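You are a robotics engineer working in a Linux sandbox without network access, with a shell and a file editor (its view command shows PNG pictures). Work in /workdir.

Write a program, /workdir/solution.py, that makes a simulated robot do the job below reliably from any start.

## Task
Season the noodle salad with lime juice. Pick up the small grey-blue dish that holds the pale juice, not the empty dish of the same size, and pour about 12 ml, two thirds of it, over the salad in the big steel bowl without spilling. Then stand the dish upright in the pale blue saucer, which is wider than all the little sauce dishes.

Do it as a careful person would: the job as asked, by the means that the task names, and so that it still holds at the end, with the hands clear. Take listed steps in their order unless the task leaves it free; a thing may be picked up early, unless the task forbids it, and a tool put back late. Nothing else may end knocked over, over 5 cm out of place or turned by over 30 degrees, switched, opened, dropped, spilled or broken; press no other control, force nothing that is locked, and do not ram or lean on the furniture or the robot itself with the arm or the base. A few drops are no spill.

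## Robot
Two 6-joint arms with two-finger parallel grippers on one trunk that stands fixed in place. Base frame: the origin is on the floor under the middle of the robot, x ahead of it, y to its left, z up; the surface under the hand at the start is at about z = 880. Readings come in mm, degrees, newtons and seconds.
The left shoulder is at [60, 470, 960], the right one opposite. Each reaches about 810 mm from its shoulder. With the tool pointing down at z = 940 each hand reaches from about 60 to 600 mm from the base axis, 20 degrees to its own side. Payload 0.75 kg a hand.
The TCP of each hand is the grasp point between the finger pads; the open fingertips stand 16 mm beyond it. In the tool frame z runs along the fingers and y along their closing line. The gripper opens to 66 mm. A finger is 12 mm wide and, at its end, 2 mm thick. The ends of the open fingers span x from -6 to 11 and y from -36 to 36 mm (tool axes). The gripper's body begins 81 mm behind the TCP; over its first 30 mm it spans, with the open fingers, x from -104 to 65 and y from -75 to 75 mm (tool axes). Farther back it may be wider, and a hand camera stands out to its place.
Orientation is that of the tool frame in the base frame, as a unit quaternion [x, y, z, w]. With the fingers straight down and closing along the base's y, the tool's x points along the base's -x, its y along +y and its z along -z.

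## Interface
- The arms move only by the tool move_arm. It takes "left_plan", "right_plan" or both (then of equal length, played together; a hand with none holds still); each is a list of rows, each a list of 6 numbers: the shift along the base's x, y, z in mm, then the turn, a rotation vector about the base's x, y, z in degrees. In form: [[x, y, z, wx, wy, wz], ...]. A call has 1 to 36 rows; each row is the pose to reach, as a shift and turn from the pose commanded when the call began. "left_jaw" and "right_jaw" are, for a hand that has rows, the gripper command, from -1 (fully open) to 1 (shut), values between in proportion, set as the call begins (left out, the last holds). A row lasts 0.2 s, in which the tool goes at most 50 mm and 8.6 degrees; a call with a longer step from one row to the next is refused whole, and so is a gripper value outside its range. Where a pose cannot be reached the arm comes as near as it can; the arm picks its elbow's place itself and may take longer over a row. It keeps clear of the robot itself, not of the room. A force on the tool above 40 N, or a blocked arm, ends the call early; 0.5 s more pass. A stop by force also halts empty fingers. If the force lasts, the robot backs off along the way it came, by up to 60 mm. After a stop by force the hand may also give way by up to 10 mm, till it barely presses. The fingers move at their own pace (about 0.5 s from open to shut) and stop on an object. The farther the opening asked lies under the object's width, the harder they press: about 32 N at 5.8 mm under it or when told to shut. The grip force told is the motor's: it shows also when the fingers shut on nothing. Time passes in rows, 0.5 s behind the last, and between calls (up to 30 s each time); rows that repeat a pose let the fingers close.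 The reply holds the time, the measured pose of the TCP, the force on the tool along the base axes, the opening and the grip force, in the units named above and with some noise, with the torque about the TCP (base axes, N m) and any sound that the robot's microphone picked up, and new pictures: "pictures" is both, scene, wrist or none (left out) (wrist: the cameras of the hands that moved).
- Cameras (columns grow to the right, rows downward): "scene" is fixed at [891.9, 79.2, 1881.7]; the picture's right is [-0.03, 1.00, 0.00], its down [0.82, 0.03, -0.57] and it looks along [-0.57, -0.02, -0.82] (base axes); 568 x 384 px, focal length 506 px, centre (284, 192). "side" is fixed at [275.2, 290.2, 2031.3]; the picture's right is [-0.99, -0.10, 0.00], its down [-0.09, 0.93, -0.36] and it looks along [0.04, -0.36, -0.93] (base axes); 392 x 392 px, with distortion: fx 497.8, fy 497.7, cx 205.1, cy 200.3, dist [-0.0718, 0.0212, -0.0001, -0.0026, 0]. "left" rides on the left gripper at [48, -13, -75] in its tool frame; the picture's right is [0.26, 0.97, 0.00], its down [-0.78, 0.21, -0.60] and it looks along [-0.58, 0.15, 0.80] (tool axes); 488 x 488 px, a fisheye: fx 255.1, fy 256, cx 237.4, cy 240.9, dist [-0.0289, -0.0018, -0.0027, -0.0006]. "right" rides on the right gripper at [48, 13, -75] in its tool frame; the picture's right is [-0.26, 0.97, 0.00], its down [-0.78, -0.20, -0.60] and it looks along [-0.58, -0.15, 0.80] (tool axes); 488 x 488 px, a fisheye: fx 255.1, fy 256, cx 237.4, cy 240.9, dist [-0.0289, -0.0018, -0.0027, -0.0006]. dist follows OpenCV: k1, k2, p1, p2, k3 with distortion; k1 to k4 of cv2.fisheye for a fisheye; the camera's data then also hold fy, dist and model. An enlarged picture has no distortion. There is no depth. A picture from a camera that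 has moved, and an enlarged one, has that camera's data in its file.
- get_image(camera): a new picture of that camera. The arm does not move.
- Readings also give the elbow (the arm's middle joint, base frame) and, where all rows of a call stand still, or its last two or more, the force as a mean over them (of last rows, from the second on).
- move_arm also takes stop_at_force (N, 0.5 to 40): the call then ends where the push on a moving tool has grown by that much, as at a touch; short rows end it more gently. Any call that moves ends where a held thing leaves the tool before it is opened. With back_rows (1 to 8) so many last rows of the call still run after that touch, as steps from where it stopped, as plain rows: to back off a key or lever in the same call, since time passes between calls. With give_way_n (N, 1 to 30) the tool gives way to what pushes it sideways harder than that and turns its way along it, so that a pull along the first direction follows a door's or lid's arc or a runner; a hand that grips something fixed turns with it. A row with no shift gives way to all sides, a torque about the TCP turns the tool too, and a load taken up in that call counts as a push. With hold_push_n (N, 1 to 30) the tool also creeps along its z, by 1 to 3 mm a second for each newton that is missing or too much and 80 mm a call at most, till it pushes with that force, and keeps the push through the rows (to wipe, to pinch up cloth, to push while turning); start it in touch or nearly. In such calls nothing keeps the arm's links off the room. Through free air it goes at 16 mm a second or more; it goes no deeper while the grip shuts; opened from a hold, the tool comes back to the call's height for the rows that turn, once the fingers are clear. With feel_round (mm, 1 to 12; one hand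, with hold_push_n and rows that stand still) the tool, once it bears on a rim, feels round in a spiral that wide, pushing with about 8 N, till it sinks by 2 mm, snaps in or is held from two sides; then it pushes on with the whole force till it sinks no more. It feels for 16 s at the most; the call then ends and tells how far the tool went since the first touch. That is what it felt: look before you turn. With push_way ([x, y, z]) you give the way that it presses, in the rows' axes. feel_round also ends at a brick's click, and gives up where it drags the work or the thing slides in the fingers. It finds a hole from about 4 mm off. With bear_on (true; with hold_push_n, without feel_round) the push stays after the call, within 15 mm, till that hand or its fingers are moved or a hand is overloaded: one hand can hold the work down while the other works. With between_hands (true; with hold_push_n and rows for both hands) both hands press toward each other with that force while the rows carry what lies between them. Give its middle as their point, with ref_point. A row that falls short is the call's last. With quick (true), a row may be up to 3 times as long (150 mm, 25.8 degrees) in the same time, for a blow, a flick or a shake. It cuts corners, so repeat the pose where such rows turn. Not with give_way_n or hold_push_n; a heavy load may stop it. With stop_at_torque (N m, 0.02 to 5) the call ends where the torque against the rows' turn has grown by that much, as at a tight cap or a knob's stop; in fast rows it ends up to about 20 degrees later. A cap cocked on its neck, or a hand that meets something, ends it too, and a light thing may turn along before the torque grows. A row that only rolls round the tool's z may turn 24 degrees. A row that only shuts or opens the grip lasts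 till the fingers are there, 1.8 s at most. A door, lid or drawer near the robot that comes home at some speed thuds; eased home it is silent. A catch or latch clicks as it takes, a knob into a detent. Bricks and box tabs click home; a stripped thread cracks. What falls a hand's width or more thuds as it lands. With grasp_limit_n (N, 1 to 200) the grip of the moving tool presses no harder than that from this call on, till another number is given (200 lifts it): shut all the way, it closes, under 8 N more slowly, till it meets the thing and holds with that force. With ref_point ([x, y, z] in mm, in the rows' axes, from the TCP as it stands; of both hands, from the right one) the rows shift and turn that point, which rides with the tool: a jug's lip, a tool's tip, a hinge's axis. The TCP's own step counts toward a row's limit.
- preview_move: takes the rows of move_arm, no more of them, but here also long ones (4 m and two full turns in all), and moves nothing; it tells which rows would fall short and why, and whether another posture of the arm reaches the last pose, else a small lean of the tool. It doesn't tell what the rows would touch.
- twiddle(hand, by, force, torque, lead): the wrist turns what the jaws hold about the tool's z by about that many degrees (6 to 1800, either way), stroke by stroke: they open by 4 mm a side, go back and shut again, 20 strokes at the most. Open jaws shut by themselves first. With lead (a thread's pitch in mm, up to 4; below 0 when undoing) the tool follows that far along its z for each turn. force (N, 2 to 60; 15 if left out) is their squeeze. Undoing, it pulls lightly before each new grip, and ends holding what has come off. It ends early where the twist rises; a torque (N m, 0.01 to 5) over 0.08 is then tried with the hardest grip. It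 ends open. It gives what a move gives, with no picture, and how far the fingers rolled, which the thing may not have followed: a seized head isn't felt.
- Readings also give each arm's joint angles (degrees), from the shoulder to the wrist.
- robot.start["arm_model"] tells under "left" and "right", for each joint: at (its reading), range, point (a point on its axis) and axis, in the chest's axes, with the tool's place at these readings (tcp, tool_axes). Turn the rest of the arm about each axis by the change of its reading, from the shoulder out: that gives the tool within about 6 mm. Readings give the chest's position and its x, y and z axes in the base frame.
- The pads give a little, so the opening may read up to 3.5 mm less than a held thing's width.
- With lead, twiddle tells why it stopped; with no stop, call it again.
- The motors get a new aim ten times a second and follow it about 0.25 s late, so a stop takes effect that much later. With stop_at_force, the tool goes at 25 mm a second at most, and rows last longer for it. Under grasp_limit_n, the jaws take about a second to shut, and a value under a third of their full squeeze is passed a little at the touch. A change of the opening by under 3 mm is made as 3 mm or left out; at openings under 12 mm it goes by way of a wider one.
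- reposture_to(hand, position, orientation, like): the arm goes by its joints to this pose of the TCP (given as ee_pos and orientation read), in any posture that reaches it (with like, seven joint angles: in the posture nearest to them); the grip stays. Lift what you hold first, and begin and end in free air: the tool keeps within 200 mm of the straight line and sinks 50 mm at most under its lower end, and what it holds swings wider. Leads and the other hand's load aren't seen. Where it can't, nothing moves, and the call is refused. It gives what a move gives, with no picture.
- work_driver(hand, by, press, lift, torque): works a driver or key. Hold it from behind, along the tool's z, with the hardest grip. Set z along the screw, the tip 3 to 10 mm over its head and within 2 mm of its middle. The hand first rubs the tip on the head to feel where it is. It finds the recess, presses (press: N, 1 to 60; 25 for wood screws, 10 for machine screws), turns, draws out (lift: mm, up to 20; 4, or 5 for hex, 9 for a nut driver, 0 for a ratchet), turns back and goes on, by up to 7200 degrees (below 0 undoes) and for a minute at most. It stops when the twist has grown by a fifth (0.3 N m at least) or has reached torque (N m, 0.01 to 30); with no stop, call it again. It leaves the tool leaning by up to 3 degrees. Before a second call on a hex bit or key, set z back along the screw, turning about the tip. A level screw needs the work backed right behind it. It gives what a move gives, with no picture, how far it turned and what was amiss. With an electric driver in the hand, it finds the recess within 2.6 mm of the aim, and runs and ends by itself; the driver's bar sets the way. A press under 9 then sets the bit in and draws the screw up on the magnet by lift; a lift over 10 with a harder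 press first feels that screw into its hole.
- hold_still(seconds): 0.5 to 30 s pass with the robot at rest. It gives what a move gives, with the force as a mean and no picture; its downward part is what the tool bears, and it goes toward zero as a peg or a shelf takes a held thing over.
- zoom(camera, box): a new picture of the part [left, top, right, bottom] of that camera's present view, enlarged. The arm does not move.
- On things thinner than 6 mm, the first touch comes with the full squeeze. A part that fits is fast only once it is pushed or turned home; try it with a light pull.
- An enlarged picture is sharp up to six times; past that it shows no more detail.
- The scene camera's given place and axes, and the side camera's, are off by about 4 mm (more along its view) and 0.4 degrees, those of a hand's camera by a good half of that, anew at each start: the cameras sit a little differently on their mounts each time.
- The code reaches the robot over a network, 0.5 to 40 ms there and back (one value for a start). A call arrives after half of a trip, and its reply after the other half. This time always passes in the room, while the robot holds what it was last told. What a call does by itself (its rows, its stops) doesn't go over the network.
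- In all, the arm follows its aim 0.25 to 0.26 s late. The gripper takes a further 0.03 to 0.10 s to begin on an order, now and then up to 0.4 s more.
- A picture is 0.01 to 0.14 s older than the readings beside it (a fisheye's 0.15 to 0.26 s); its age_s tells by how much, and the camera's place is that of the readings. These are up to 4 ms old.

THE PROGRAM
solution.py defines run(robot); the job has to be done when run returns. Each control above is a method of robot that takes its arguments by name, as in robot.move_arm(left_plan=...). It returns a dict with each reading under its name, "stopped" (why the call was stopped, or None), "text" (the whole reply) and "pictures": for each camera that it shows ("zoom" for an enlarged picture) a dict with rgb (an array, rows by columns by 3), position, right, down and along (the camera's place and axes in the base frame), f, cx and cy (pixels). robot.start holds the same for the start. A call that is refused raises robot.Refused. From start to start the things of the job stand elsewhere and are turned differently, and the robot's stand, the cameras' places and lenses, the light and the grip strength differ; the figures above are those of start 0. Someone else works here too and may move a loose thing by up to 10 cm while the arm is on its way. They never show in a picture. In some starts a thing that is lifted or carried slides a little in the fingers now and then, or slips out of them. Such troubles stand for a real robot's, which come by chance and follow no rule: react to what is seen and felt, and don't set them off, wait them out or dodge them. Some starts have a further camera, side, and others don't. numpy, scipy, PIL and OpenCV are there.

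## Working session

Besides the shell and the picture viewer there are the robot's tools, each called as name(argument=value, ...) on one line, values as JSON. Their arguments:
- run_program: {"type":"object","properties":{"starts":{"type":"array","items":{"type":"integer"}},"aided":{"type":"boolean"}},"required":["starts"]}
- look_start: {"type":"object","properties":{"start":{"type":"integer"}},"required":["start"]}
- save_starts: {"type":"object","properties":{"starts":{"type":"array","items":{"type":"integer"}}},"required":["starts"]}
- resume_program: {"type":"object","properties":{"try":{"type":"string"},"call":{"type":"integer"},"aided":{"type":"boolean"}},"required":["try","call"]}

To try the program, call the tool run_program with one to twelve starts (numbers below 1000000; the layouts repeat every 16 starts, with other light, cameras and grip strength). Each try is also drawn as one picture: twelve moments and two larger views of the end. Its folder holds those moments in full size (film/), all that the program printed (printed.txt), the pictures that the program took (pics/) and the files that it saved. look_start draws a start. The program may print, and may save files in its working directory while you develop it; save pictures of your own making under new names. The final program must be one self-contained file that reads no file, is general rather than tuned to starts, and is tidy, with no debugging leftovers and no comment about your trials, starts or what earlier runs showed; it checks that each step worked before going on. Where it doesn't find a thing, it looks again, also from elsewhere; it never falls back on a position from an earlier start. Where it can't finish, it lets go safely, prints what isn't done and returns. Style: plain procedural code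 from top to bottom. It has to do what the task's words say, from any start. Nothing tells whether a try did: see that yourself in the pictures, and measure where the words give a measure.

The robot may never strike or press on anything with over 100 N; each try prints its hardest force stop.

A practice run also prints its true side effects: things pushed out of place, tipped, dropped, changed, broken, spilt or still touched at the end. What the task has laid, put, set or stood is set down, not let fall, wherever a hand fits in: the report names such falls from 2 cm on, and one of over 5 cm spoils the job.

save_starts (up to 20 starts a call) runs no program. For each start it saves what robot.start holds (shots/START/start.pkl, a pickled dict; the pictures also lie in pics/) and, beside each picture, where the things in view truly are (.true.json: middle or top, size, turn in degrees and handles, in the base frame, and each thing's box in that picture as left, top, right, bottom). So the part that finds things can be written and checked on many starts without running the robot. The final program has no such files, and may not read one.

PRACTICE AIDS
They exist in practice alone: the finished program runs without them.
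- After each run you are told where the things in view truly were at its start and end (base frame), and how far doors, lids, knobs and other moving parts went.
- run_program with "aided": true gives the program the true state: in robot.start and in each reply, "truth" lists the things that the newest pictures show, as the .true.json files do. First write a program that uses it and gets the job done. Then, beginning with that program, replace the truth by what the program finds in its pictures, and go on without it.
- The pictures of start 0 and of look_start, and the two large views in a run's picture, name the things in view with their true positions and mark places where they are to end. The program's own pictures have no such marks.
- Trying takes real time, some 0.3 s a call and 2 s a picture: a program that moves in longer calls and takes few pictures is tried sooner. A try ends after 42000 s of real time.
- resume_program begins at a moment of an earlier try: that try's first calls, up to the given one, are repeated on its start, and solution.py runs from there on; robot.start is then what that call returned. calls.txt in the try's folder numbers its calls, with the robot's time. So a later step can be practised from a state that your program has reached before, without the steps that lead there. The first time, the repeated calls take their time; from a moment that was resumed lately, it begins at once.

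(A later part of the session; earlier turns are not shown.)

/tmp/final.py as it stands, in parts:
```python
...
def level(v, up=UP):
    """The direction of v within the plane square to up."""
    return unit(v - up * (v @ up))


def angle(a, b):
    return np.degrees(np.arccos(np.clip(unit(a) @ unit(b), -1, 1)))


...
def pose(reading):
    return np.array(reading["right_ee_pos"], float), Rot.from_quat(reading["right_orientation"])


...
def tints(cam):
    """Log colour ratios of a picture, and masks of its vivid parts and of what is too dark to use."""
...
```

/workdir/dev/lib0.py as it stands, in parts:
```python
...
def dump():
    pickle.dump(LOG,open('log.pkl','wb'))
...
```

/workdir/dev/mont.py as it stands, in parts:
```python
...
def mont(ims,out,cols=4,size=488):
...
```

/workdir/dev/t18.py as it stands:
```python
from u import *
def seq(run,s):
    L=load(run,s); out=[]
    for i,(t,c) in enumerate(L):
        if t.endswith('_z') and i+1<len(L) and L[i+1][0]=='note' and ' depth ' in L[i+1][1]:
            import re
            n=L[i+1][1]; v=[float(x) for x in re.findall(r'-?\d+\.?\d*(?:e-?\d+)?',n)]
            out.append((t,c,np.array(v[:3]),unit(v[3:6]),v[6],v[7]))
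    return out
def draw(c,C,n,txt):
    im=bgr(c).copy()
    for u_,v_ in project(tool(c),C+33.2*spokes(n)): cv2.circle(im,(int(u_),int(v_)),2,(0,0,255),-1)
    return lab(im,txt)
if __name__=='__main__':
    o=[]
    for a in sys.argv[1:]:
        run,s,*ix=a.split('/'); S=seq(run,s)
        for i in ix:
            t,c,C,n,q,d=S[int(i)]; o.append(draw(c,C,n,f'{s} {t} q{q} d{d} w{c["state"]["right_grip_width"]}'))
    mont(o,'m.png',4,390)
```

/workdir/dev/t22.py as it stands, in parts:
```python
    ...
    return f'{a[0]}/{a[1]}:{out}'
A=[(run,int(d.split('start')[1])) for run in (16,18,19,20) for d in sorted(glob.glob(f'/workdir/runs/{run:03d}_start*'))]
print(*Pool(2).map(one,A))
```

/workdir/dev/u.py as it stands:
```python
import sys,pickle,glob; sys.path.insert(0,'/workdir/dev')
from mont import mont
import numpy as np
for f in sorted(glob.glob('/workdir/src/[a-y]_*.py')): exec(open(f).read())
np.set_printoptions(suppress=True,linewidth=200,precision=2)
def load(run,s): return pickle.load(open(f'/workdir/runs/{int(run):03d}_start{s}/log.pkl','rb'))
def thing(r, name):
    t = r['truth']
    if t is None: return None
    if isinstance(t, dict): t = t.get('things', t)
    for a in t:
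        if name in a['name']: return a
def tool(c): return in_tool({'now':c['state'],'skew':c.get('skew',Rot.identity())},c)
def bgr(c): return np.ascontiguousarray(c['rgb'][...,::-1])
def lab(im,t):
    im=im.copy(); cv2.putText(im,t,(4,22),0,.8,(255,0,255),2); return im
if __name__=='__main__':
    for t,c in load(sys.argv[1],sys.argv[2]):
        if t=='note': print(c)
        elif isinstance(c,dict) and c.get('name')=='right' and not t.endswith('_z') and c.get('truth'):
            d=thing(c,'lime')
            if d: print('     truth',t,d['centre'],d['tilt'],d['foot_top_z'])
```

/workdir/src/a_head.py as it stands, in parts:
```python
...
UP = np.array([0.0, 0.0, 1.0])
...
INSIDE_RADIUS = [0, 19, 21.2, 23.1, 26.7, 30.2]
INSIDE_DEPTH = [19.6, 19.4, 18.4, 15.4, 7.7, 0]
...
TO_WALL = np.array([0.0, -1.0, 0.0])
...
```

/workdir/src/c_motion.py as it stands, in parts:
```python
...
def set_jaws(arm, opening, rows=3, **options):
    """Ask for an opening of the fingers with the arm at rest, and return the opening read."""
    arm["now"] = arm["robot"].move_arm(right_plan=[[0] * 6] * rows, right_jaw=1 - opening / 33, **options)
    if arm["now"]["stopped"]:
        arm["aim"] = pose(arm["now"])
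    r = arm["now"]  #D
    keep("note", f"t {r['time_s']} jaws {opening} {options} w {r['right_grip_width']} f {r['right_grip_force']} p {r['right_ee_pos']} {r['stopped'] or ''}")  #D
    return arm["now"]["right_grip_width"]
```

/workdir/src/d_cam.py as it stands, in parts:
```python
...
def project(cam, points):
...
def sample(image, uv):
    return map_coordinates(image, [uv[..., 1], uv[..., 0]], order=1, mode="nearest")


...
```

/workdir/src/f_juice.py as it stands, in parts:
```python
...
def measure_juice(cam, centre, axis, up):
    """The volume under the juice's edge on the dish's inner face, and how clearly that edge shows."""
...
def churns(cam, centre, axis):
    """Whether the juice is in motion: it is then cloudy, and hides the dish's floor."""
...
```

View /workdir/dev/m.png

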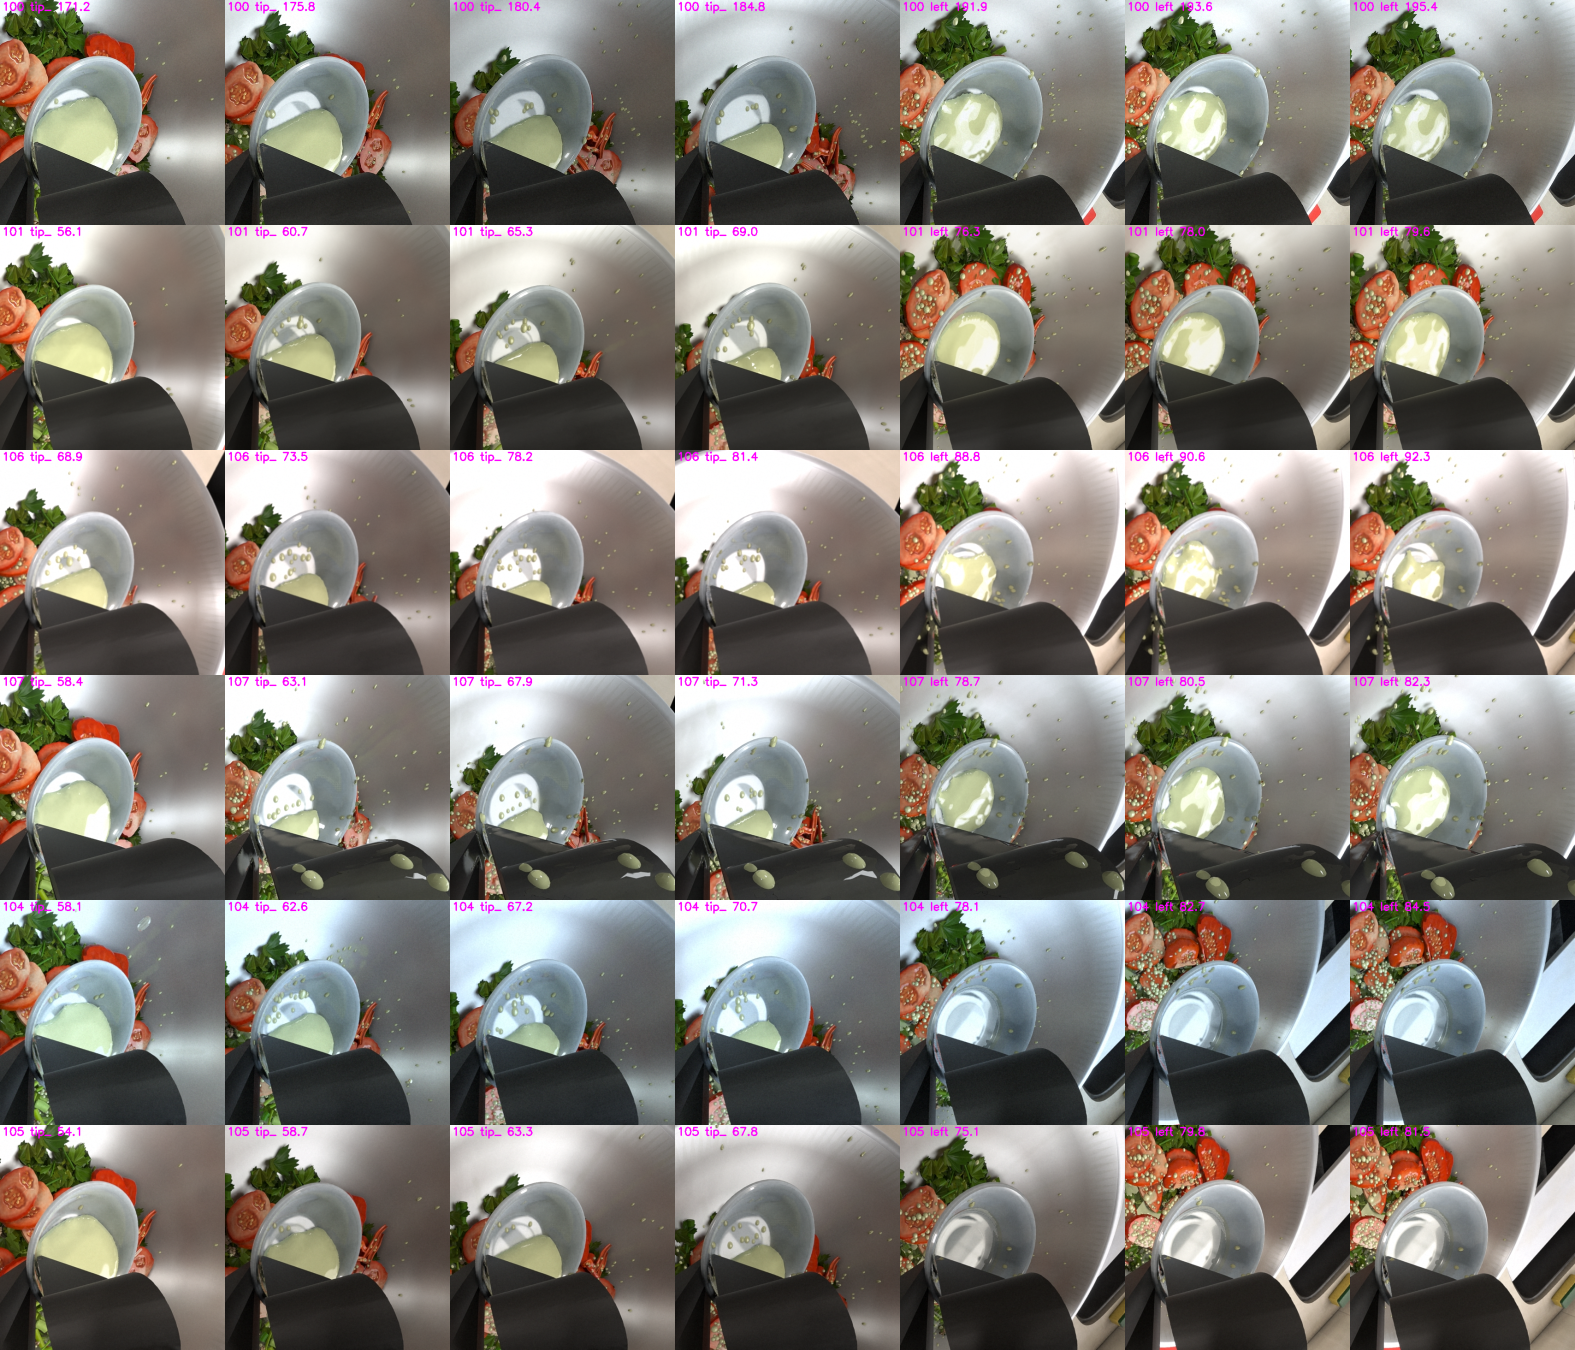

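```bash
cd /workdir/dev; cat > t24.py <<'E'
from t18 import *
import re
def edge_x(cam,C,n):
    # trailing edge of the pool along the dish's floor, mm from the middle towards the lip
    side=level(TO_WALL,n); way=np.cross(n,side)
    xs=np.arange(-24,20,.25); out=[]
    for y in (-8,-4,0,4,8):
        r=np.hypot(xs,y); P=C+np.outer(xs,way)+y*side-np.outer(np.interp(r,INSIDE_RADIUS,INSIDE_DEPTH),n)
        uv=project(cam,P); g=sample(tints(cam)['green'],uv); ok=sample(tints(cam)['dark'],uv)<.1
        g=g[ok]; x=xs[ok]
        if len(x)<40: continue
        t=(np.percentile(g,5)+np.percentile(g,97))/2; b=(g>t).astype(float)
        cost=np.cumsum(b)+(np.cumsum((1-b)[::-1])[::-1]); out.append(x[cost.argmin()])
    return np.median(out) if out else np.nan
if __name__=='__main__':
  rows=[]
  for run in (15,16,17,18,19,20,21):
    for d in sorted(glob.glob(f'/workdir/runs/{run:03d}_start*')):
        s=int(d.split('start')[1]); L=load(run,s); S=seq(run,s)
        if (run,s)==(20,82): continue
        li=[i for i,x in enumerate(S) if x[0]=='left_z']
        if not li: continue
        T=[x for x in S[:li[0]] if x[0]=='tip_z']
        def tl(x):
            c=x[1]; R=c['skew']*pose(c['state'])[1]; return angle(R.apply(x[3]),UP)
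        t,c,C,n,q,dep=max(T,key=tl); cam=tool(c); up=(c['skew']*pose(c['state'])[1]).inv().apply(UP)
        Ls=[S[i] for i in li]; ch=[churns(tool(x[1]),x[2],x[3]) for x in Ls]
        lf=[n_ for tt,n_ in L if tt=='note' and 'LEFT' in n_][0]; v=[float(a) for a in re.findall(r'[\d.]+',lf)[:3]]
        rows.append((edge_x(cam,C,n),run,s,tl((t,c,C,n)),measure_juice(cam,C,n,up)[0],np.median(v),sum(ch),len(ch),c['state']['right_grip_force'],dep,tl(Ls[0])))
  pickle.dump(rows,open('t24.pkl','wb'))
  for r in sorted(rows): print('edge %.1f %d/%d tilt %.1f tv %.1f left %.1f ch %d/%d F %.0f d %.0f up %.1f'%r)
E
python3 t24.py | awk '{printf "%s%s",$0,(NR%2?"   ||   ":"\n")}' | sed 's/edge //g;s/tilt //g;s/left /L/g'
```

```text
-1.0 15/24 32.8 tv 6.6 L11.0 ch 0/6 F 24 d 21 up 1.0   ||   -0.8 18/68 32.8 tv 6.2 L9.7 ch 0/3 F 31 d 19 up 2.0
-0.2 19/83 33.6 tv 6.4 L8.1 ch 0/3 F 33 d 17 up 0.9   ||   0.2 17/54 32.7 tv 5.7 L9.9 ch 0/6 F 33 d 19 up 1.6
0.5 15/35 32.8 tv 5.7 L9.4 ch 0/3 F 33 d 14 up 0.9   ||   0.5 16/35 32.9 tv 5.9 L6.8 ch 0/3 F 33 d 18 up 0.4
0.8 16/17 32.5 tv 5.1 L7.9 ch 0/3 F 33 d 17 up 1.6   ||   0.8 17/60 33.1 tv 5.4 L7.9 ch 0/3 F 27 d 20 up 0.6
1.0 15/26 33.3 tv 5.2 L8.2 ch 0/3 F 27 d 18 up 0.7   ||   1.0 15/31 33.5 tv 5.6 L8.6 ch 0/3 F 33 d 15 up 0.3
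1.0 16/51 33.5 tv 5.3 L9.0 ch 0/3 F 33 d 15 up 0.5   ||   1.0 17/62 33.2 tv 5.3 L9.0 ch 0/3 F 30 d 19 up 1.0
1.2 15/30 32.2 tv 4.9 L8.6 ch 0/3 F 34 d 16 up 1.0   ||   1.2 16/33 33.3 tv 5.2 L9.1 ch 0/3 F 33 d 14 up 0.7
1.2 17/58 33.4 tv 5.0 L7.9 ch 0/3 F 26 d 22 up 1.0   ||   1.5 15/25 32.8 tv 4.8 L7.9 ch 0/3 F 33 d 15 up 0.9
1.5 16/29 32.6 tv 4.6 L7.9 ch 0/3 F 31 d 20 up 1.0   ||   1.5 16/45 33.8 tv 4.9 L7.4 ch 0/3 F 32 d 17 up 0.3
1.5 18/64 33.9 tv 5.0 L8.3 ch 0/3 F 33 d 18 up 0.8   ||   1.5 18/66 33.2 tv 5.0 L8.5 ch 0/3 F 29 d 10 up 1.1
1.5 18/70 33.5 tv 5.1 L9.1 ch 0/3 F 22 d 15 up 1.0   ||   1.5 19/91 33.4 tv 5.0 L0.0 ch 3/3 F 30 d 16 up 0.6
1.5 21/102 33.9 tv 5.1 L8.6 ch 0/4 F 33 d 19 up 0.9   ||   1.8 15/44 33.0 tv 4.8 L7.1 ch 0/3 F 33 d 18 up 1.1
1.8 16/27 32.6 tv 4.6 L7.5 ch 0/3 F 33 d 18 up 1.3   ||   1.8 19/81 33.2 tv 4.9 L6.7 ch 0/3 F 33 d 20 up 0.7
1.8 21/108 33.7 tv 5.0 L8.3 ch 0/4 F 25 d 19 up 0.2   ||   2.0 15/20 33.0 tv 4.8 L7.7 ch 0/3 F 28 d 20 up 0.9
2.0 16/11 32.7 tv 4.5 L8.0 ch 0/3 F 29 d 14 up 1.1   ||   2.0 21/105 34.1 tv 5.0 L6.5 ch 0/4 F 33 d 21 up 0.8
2.0 21/109 34.1 tv 4.6 L7.5 ch 0/4 F 23 d 21 up 0.5   ||   2.0 21/113 33.5 tv 4.9 L7.6 ch 0/4 F 33 d 16 up 0.9
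2.0 21/114 33.9 tv 4.7 L7.8 ch 0/4 F 33 d 17 up 0.7   ||   2.2 15/23 33.7 tv 4.5 L8.1 ch 0/3 F 30 d 17 up 0.9
2.2 21/101 33.6 tv 4.7 L4.7 ch 32/32 F 33 d 19 up 0.8   ||   2.5 15/21 33.4 tv 4.4 L8.2 ch 0/3 F 24 d 17 up 2.1
2.5 18/76 33.5 tv 3.9 L8.1 ch 1/3 F 29 d 18 up 0.9   ||   2.5 19/87 33.3 tv 3.8 L7.7 ch 0/3 F 25 d 19 up 0.6
2.5 21/103 33.6 tv 4.5 L7.8 ch 0/4 F 34 d 18 up 1.6   ||   2.8 17/52 33.6 tv 4.1 L7.4 ch 0/3 F 33 d 15 up 1.2
2.8 18/74 34.4 tv 4.5 L7.8 ch 0/3 F 33 d 20 up 1.4   ||   2.8 19/82 33.6 tv 4.3 L6.7 ch 0/3 F 33 d 13 up 0.8
2.8 19/92 33.4 tv 4.1 L6.5 ch 0/3 F 25 d 17 up 0.3   ||   3.0 17/56 33.9 tv 4.3 L7.5 ch 0/3 F 33 d 18 up 1.0
3.0 20/88 35.2 tv 4.5 L7.0 ch 0/3 F 31 d 19 up 0.8   ||   3.2 18/72 34.1 tv 4.2 L4.2 ch 2/3 F 34 d 21 up 2.8
3.2 20/85 35.7 tv 4.4 L8.2 ch 0/3 F 33 d 15 up 0.5   ||   3.5 21/104 33.4 tv 3.9 L7.4 ch 0/4 F 33 d 20 up 0.9
3.8 15/29 33.9 tv 4.0 L6.0 ch 0/3 F 31 d 15 up 0.9   ||   3.8 20/81 35.5 tv 3.8 L5.3 ch 0/3 F 33 d 18 up 0.8
3.8 21/100 32.4 tv 3.6 L0.7 ch 14/16 F 33 d 6 up 0.7   ||   4.2 20/83 35.5 tv 3.9 L5.5 ch 0/3 F 33 d 14 up 0.1
5.2 20/91 36.1 tv 3.6 L3.3 ch 2/3 F 30 d 12 up 0.3   ||   6.0 21/107 33.1 tv 2.5 L0.0 ch 32/32 F 33 d 9 up 1.9
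6.2 21/106 33.8 tv 2.4 L0.2 ch 28/29 F 26 d 18 up 1.1   ||   
```

```bash
cd /workdir/dev
cat > t25.py <<'E'
from t18 import *
for run,ss in ((21,(100,101,106,107,102,103,104,105,108,109,113,114)),(19,(91,82,83,87)),(20,(91,83))):
    for s in ss:
        S=seq(run,s); out='';last=''
        for t,c,C,n,q,d in S:
            if t!=last: out+=' '+t[:2]+':'
            last=t; out+='X' if churns(tool(c),C,n) else '.'
        print(run,s,out)
S=[x for x in seq(21,101) if x[0]=='left_z']
print(np.ptp([x[1]['state']['right_ee_pos'] for x in S[:20]],axis=0),np.std([x[1]['state']['right_ft_force'] for x in S[:20]],axis=0),np.std([x[3] for x in S[:20]],axis=0))
o=[]
for s,ix in ((101,(3,8,14,19,21,26,31)),(100,(4,6,8,10,12,14,15)),(106,(3,6,9,13,18,22,27)),(107,(3,6,9,13,18,22,30))):
    S=[x for x in seq(21,s) if x[0]=='left_z']
    for i in ix: o.append(lab(bgr(S[i][1]),f"{s} {i}"))
mont(o,'m.png',7,215)
E
python3 t25.py
```

```text
21 100  sh:. in:.. ba:XX sh:. in:.. ba:.. sh:. in:XX. ti:.XXXXXX le:XXXXXX.XXXX.XXXX wa:XX do:X.
21 101  sh:. in:... ti:.XXXXXX le:XXXXXXXXXXXXXXXXXXXXXXXXXXXXXXXX wa:.X do:..
21 106  sh:. in:... ti:..XXXX.. le:XXXXXXXXXXXXXXXXXXXXXXXX.XXXX wa:X. do:XX
21 107  sh:. in:XX. ti:.XXX... le:XXXXXXXXXXXXXXXXXXXXXXXXXXXXXXXX wa:X sh:X in:XX wa:X do:XX
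21 102  sh:. in:... ti:.XXXXXX le:.... ba:X.. sh:. in:.. wa:. do:..
21 103  sh:. in:... ti:.XXXXX. le:.... wa:.. do:..
21 104  sh:. in:.X. ti:..XXXX. le:.... wa:.X do:XX
21 105  sh:. in:XX. ti:.XXXXXX le:.... wa:.. do:.X
21 108  sh:. in:... ti:.XXXXX. le:.... wa:.. do:..
21 109  sh:. in:... ti:.XXXXXX. le:.... wa:.. do:..
21 113  sh:. in:X.. ti:.XXXXXX le:.... wa:.X do:..
21 114  sh:. in:... ti:.XXXXX. le:.... wa:.X do:XX
19 91  sh:. in:.X. ti:.XXXXXX le:XXX wa:X pr:X do:..
19 82  sh:. in:X.. ti:.XXXXXX le:... wa:. pr:. do:..
19 83  sh:. in:XX. ti:.XXXXXX le:... wa:. pr:X do:..
19 87  sh:. in:..X ti:.XXXXX. le:... wa:. pr:X do:XX
20 91  sh:. in:.X. ba:... sh:. in:.. ba:X. sh:X in:XXX ti:.XXXXXXX. le:XX. wa:. pr:X
20 83  sh:. in:X.. ti:.XXXXXXXX le:... wa:. pr:X do:XX
[0.6 1.3 0.6] [1.15 2.59 1.37] [0. 0. 0.]
```

View /workdir/dev/m.png

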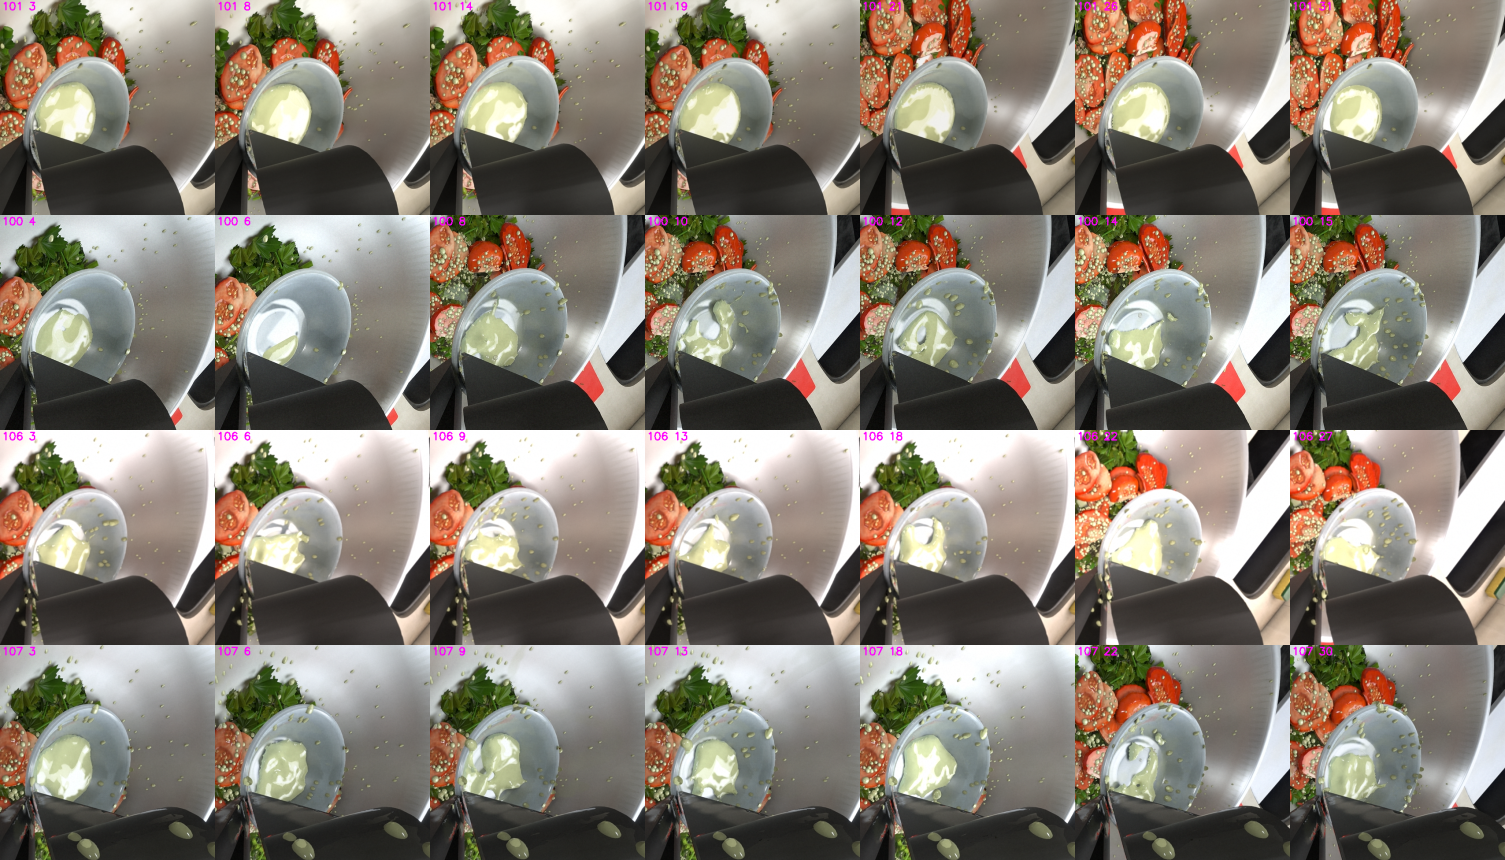

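```bash
cd /workdir/dev
cat > t26.py <<'E'
from t18 import *
rows=[]
for run in (15,16,17,18,19,21):
    for d in sorted(glob.glob(f'/workdir/runs/{run:03d}_start*')):
        s=int(d.split('start')[1]); S=seq(run,s); li=[i for i,x in enumerate(S) if x[0]=='left_z']
        if not li: continue
        r=[]
        for t,c,C,n,q,dep in S[:li[0]]:
            if t!='tip_z': continue
            up=(c['skew']*pose(c['state'])[1]).inv().apply(UP); a=angle(n,up)
            if a>10: r.append((a,*measure_juice(tool(c),C,n,up)))
        rows.append((run,s,np.array(r)))
A=np.vstack([r[2] for r in rows])
for lo in range(10,36,2):
    m=(A[:,0]>=lo)&(A[:,0]<lo+2)
    if m.any(): print(lo,m.sum(),np.percentile(A[m,1],[0,10,50,90,100]).round(1),'contrast',np.percentile(A[m,2],[0,50]).round(3))
for run,s,r in rows:
    if (run,s) in((21,100),(21,106),(21,107),(21,104),(19,91),(15,29),(18,72),(19,87)): print(run,s,' '.join(f'{a:.0f}:{v:.1f}' for a,v,c in r))
E
python3 t26.py; python3 u.py 21 102 | grep -B7 -A1 'out of the arm' | cut -c1-150; sed -n '/^def pour_pose/,/^def juice_left/p' ../src_old4/h_job.py | grep -v '#D'
```

```text
10 25 [ 7.2 17.2 18.7 19.4 21.2] contrast [0.04 0.06]
12 25 [ 5.5 15.3 18.7 19.3 19.9] contrast [0.03 0.07]
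16 2 [16.9 17.1 17.9 18.7 18.9] contrast [0.05 0.06]
18 47 [ 9.7 12.4 17.4 18.8 20.8] contrast [0.04 0.06]
20 4 [ 9.   9.9 12.3 14.2 14.9] contrast [0.08 0.11]
22 23 [ 7.9  8.8 11.3 12.6 13.5] contrast [0.09 0.13]
24 25 [ 4.8  7.6  9.1 10.7 11.3] contrast [0.1  0.14]
26 24 [ 2.   6.8  7.8  9.3 10.3] contrast [0.12 0.14]
28 23 [3.7 5.2 6.1 7.  7.7] contrast [0.09 0.15]
30 28 [2.7 5.1 5.9 6.5 9.2] contrast [0.11 0.15]
32 50 [2.4 3.9 4.8 5.8 7.5] contrast [0.09 0.15]
34 4 [4.2 4.3 4.5 4.9 5. ] contrast [0.08 0.14]
15 29 12:18.1 19:18.8 24:8.2 29:6.1 33:4.5 34:4.0
18 72 12:19.4 19:18.8 23:9.9 27:6.9 30:5.2 34:4.2
19 87 12:18.1 20:17.2 24:11.4 26:7.6 31:5.9 33:3.8
19 91 12:18.7 19:13.0 24:10.5 28:7.6 31:6.0 33:5.0
21 100 13:14.3 19:11.3 22:9.0 26:6.7 30:5.5 32:3.6
21 104 11:21.2 19:12.3 23:8.8 27:5.8 32:4.2 33:3.9
21 106 12:13.8 19:9.7 23:8.8 25:4.8 29:3.7 32:2.9 34:2.4
21 107 11:19.4 19:12.8 23:9.4 27:2.0 32:2.7 33:2.5
  left C [ 2.7 27.1 11.3] n [-0.003  0.441 -0.897] q 0.84 depth 18.7 w 2.8
  churn False
  left C [ 3.1 27.2 11.2] n [-0.004  0.441 -0.898] q 0.81 depth 18.8 w 2.8
  churn False
  left C [ 3.1 27.2 11.5] n [-0.003  0.441 -0.897] q 0.86 depth 18.6 w 2.8
  churn False
  LEFT [8.6 8.6 8.6] of 21.1 at 0.5
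  ! a pose is out of the arm's reach
t 92.1 move [ 323.6 -362.6 1029.2] err [ 0.3 -1.2  6.7  1.2 -1.5  0.1] F [-2.6, 1.4, 2.4] w 2.6 
def pour_pose(arm, bowl, short, tilt, lift=0.0):
    """The tool pose that tips the dish low over the salad, short of the bowl's middle, and its lip in tool axes."""
    side = level(arm["shoulder"] - bowl)
    way = np.cross(UP, side)
    foot = DISH["height"] * np.cos(np.radians(tilt)) - 10 * np.sin(np.radians(tilt))
    lip = bowl + short * side - 10 * way + (foot - POUR_DEPTH + lift) * UP
    p, R = carry_pose(arm, lip - DISH["radius"] * way, side)
    tipping = turn(np.cross(UP, way), tilt)
    return lip + tipping.apply(p - lip), tipping * R, R.inv().apply(lip - p)


def shortfall(arm, bowl, stages):
    """How far short of the bowl's middle the dish must stay for the arm to reach these tilts and lifts."""
    return next((short for short in range(30, 200, 10)
                 if all(reachable(arm, *pour_pose(arm, bowl, short, *stage)[:2]) for stage in stages)), 200)


def over_bowl(arm, bowl, attempt=0):
    return pour_pose(arm, bowl, max(shortfall(arm, bowl, [(0, 70)]), 70) + 35 * attempt, 0, 70)[:2]


def tip_dish(arm, bowl, short, tilt, lift, spin, hold):
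    """Move the dish about its lip; return the bowl's new place, or None if it is not made out, and the dish's tilt."""
    p, R, lip = pour_pose(arm, bowl, short, tilt, lift)
    travel(arm, p, R, speed=40, spin=spin, point=lip, hold=hold)
    cam = mask_held(arm, check_hold(arm, "tip")[0])
    centre, axis, share = fit_rim(cam, BOWL, bowl, UP, (10, 6, 3, 2, 1.2) if lift else (6, 3, 2, 1.2))
    seen, trust = None, 0.5 if tilt else 1.0
    if share > 0.3 and angle(axis, UP) < 5.5 and np.linalg.norm(centre - bowl) < 18:
        seen = bowl + trust * (level_by(arm, centre, axis, trust) - bowl)
    return seen, angle(hand(arm)[1].apply(arm["dish"][1]), UP)


def enter_bowl(arm):
    """Bring the upright dish down into the bowl; return the bowl's place and how far short of its middle the dish is."""
    for _ in range(3):
        bowl = seek(arm, BOWL, "salad bowl", lambda place, attempt: over_bowl(arm, place, attempt))
        insist_on_hold(arm, DEPTH_AT_BOWL)
        short = shortfall(arm, bowl, [(0, 25), (13, 0), (38, 0)])
        bowl = tip_dish(arm, bowl, short, 0, 25, 6, 3)[0]
        if bowl is not None:
            return bowl, short
        rise(arm)
    raise Trouble("the bowl's rim could not be made out for the pour")


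def tip_up_to(arm, bowl, short, top):
    """Tip the dish to an angle in ever smaller steps, then right it and lift it out."""
    asked = 12
    for _ in range(9):
        seen, tilt = tip_dish(arm, bowl, short, asked, 5 * (asked < 15), 6 if asked < 15 else 3.5, 3 if asked < 20 else 10)
        bowl = bowl if seen is None else seen
        if tilt > top - 1.2:
            break
        asked = min(tilt + np.clip(0.55 * (top - tilt), 3, 7), top)
    tip_dish(arm, bowl, short, 0, 20, 12, 2)
    travel(arm, *over_bowl(arm, bowl), speed=60)
    return bowl


def juice_left(arm, bowl):
```

```bash
cd /workdir; ls; ls src src_old4; wc -l src/*; cat build.sh final.sh
```

```text
build.sh
dev
final.sh
pics
runs
shots
solution.py
src
src_old1
src_old2
src_old3
src_old4
src_old5
start0
src:
a_head.py
b_geo.py
c_motion.py
d_cam.py
e_fit.py
f_juice.py
g_find.py
h_job.py
z_x1.py
z_x2.py
z_x3.py
z_x4.py
z_x5.py
z_x6.py
z_x7.py
z_x8.py

src_old4:
a_head.py
b_geo.py
c_motion.py
d_cam.py
e_fit.py
f_juice.py
g_find.py
h_job.py
z_x1.py
z_x2.py
z_x3.py
z_x4.py
z_x5.py
z_x6.py
   78 src/a_head.py
   44 src/b_geo.py
  125 src/c_motion.py
   89 src/d_cam.py
  103 src/e_fit.py
   54 src/f_juice.py
  104 src/g_find.py
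  438 src/h_job.py
   95 src/z_x1.py
   16 src/z_x2.py
   31 src/z_x3.py
   37 src/z_x4.py
   51 src/z_x5.py
   25 src/z_x6.py
   13 src/z_x7.py
   60 src/z_x8.py
 1363 total
#!/bin/bash
cd /workdir/src && cat [a-y]_*.py > ../solution.py && python3 -c "import ast;ast.parse(open('/workdir/solution.py').read())" && echo built
#!/bin/bash
# tidy build: drops the #D lines
cd /workdir/src && cat [a-y]_*.py | grep -v '#D$' | python3 -c "
import sys,re
s=re.sub(r'\n{4,}','\n\n\n',sys.stdin.read()).rstrip()+'\n'
open('${1:-/workdir/solution.py}','w').write(s)" && python3 -m py_compile ${1:-/workdir/solution.py} && echo final built
```

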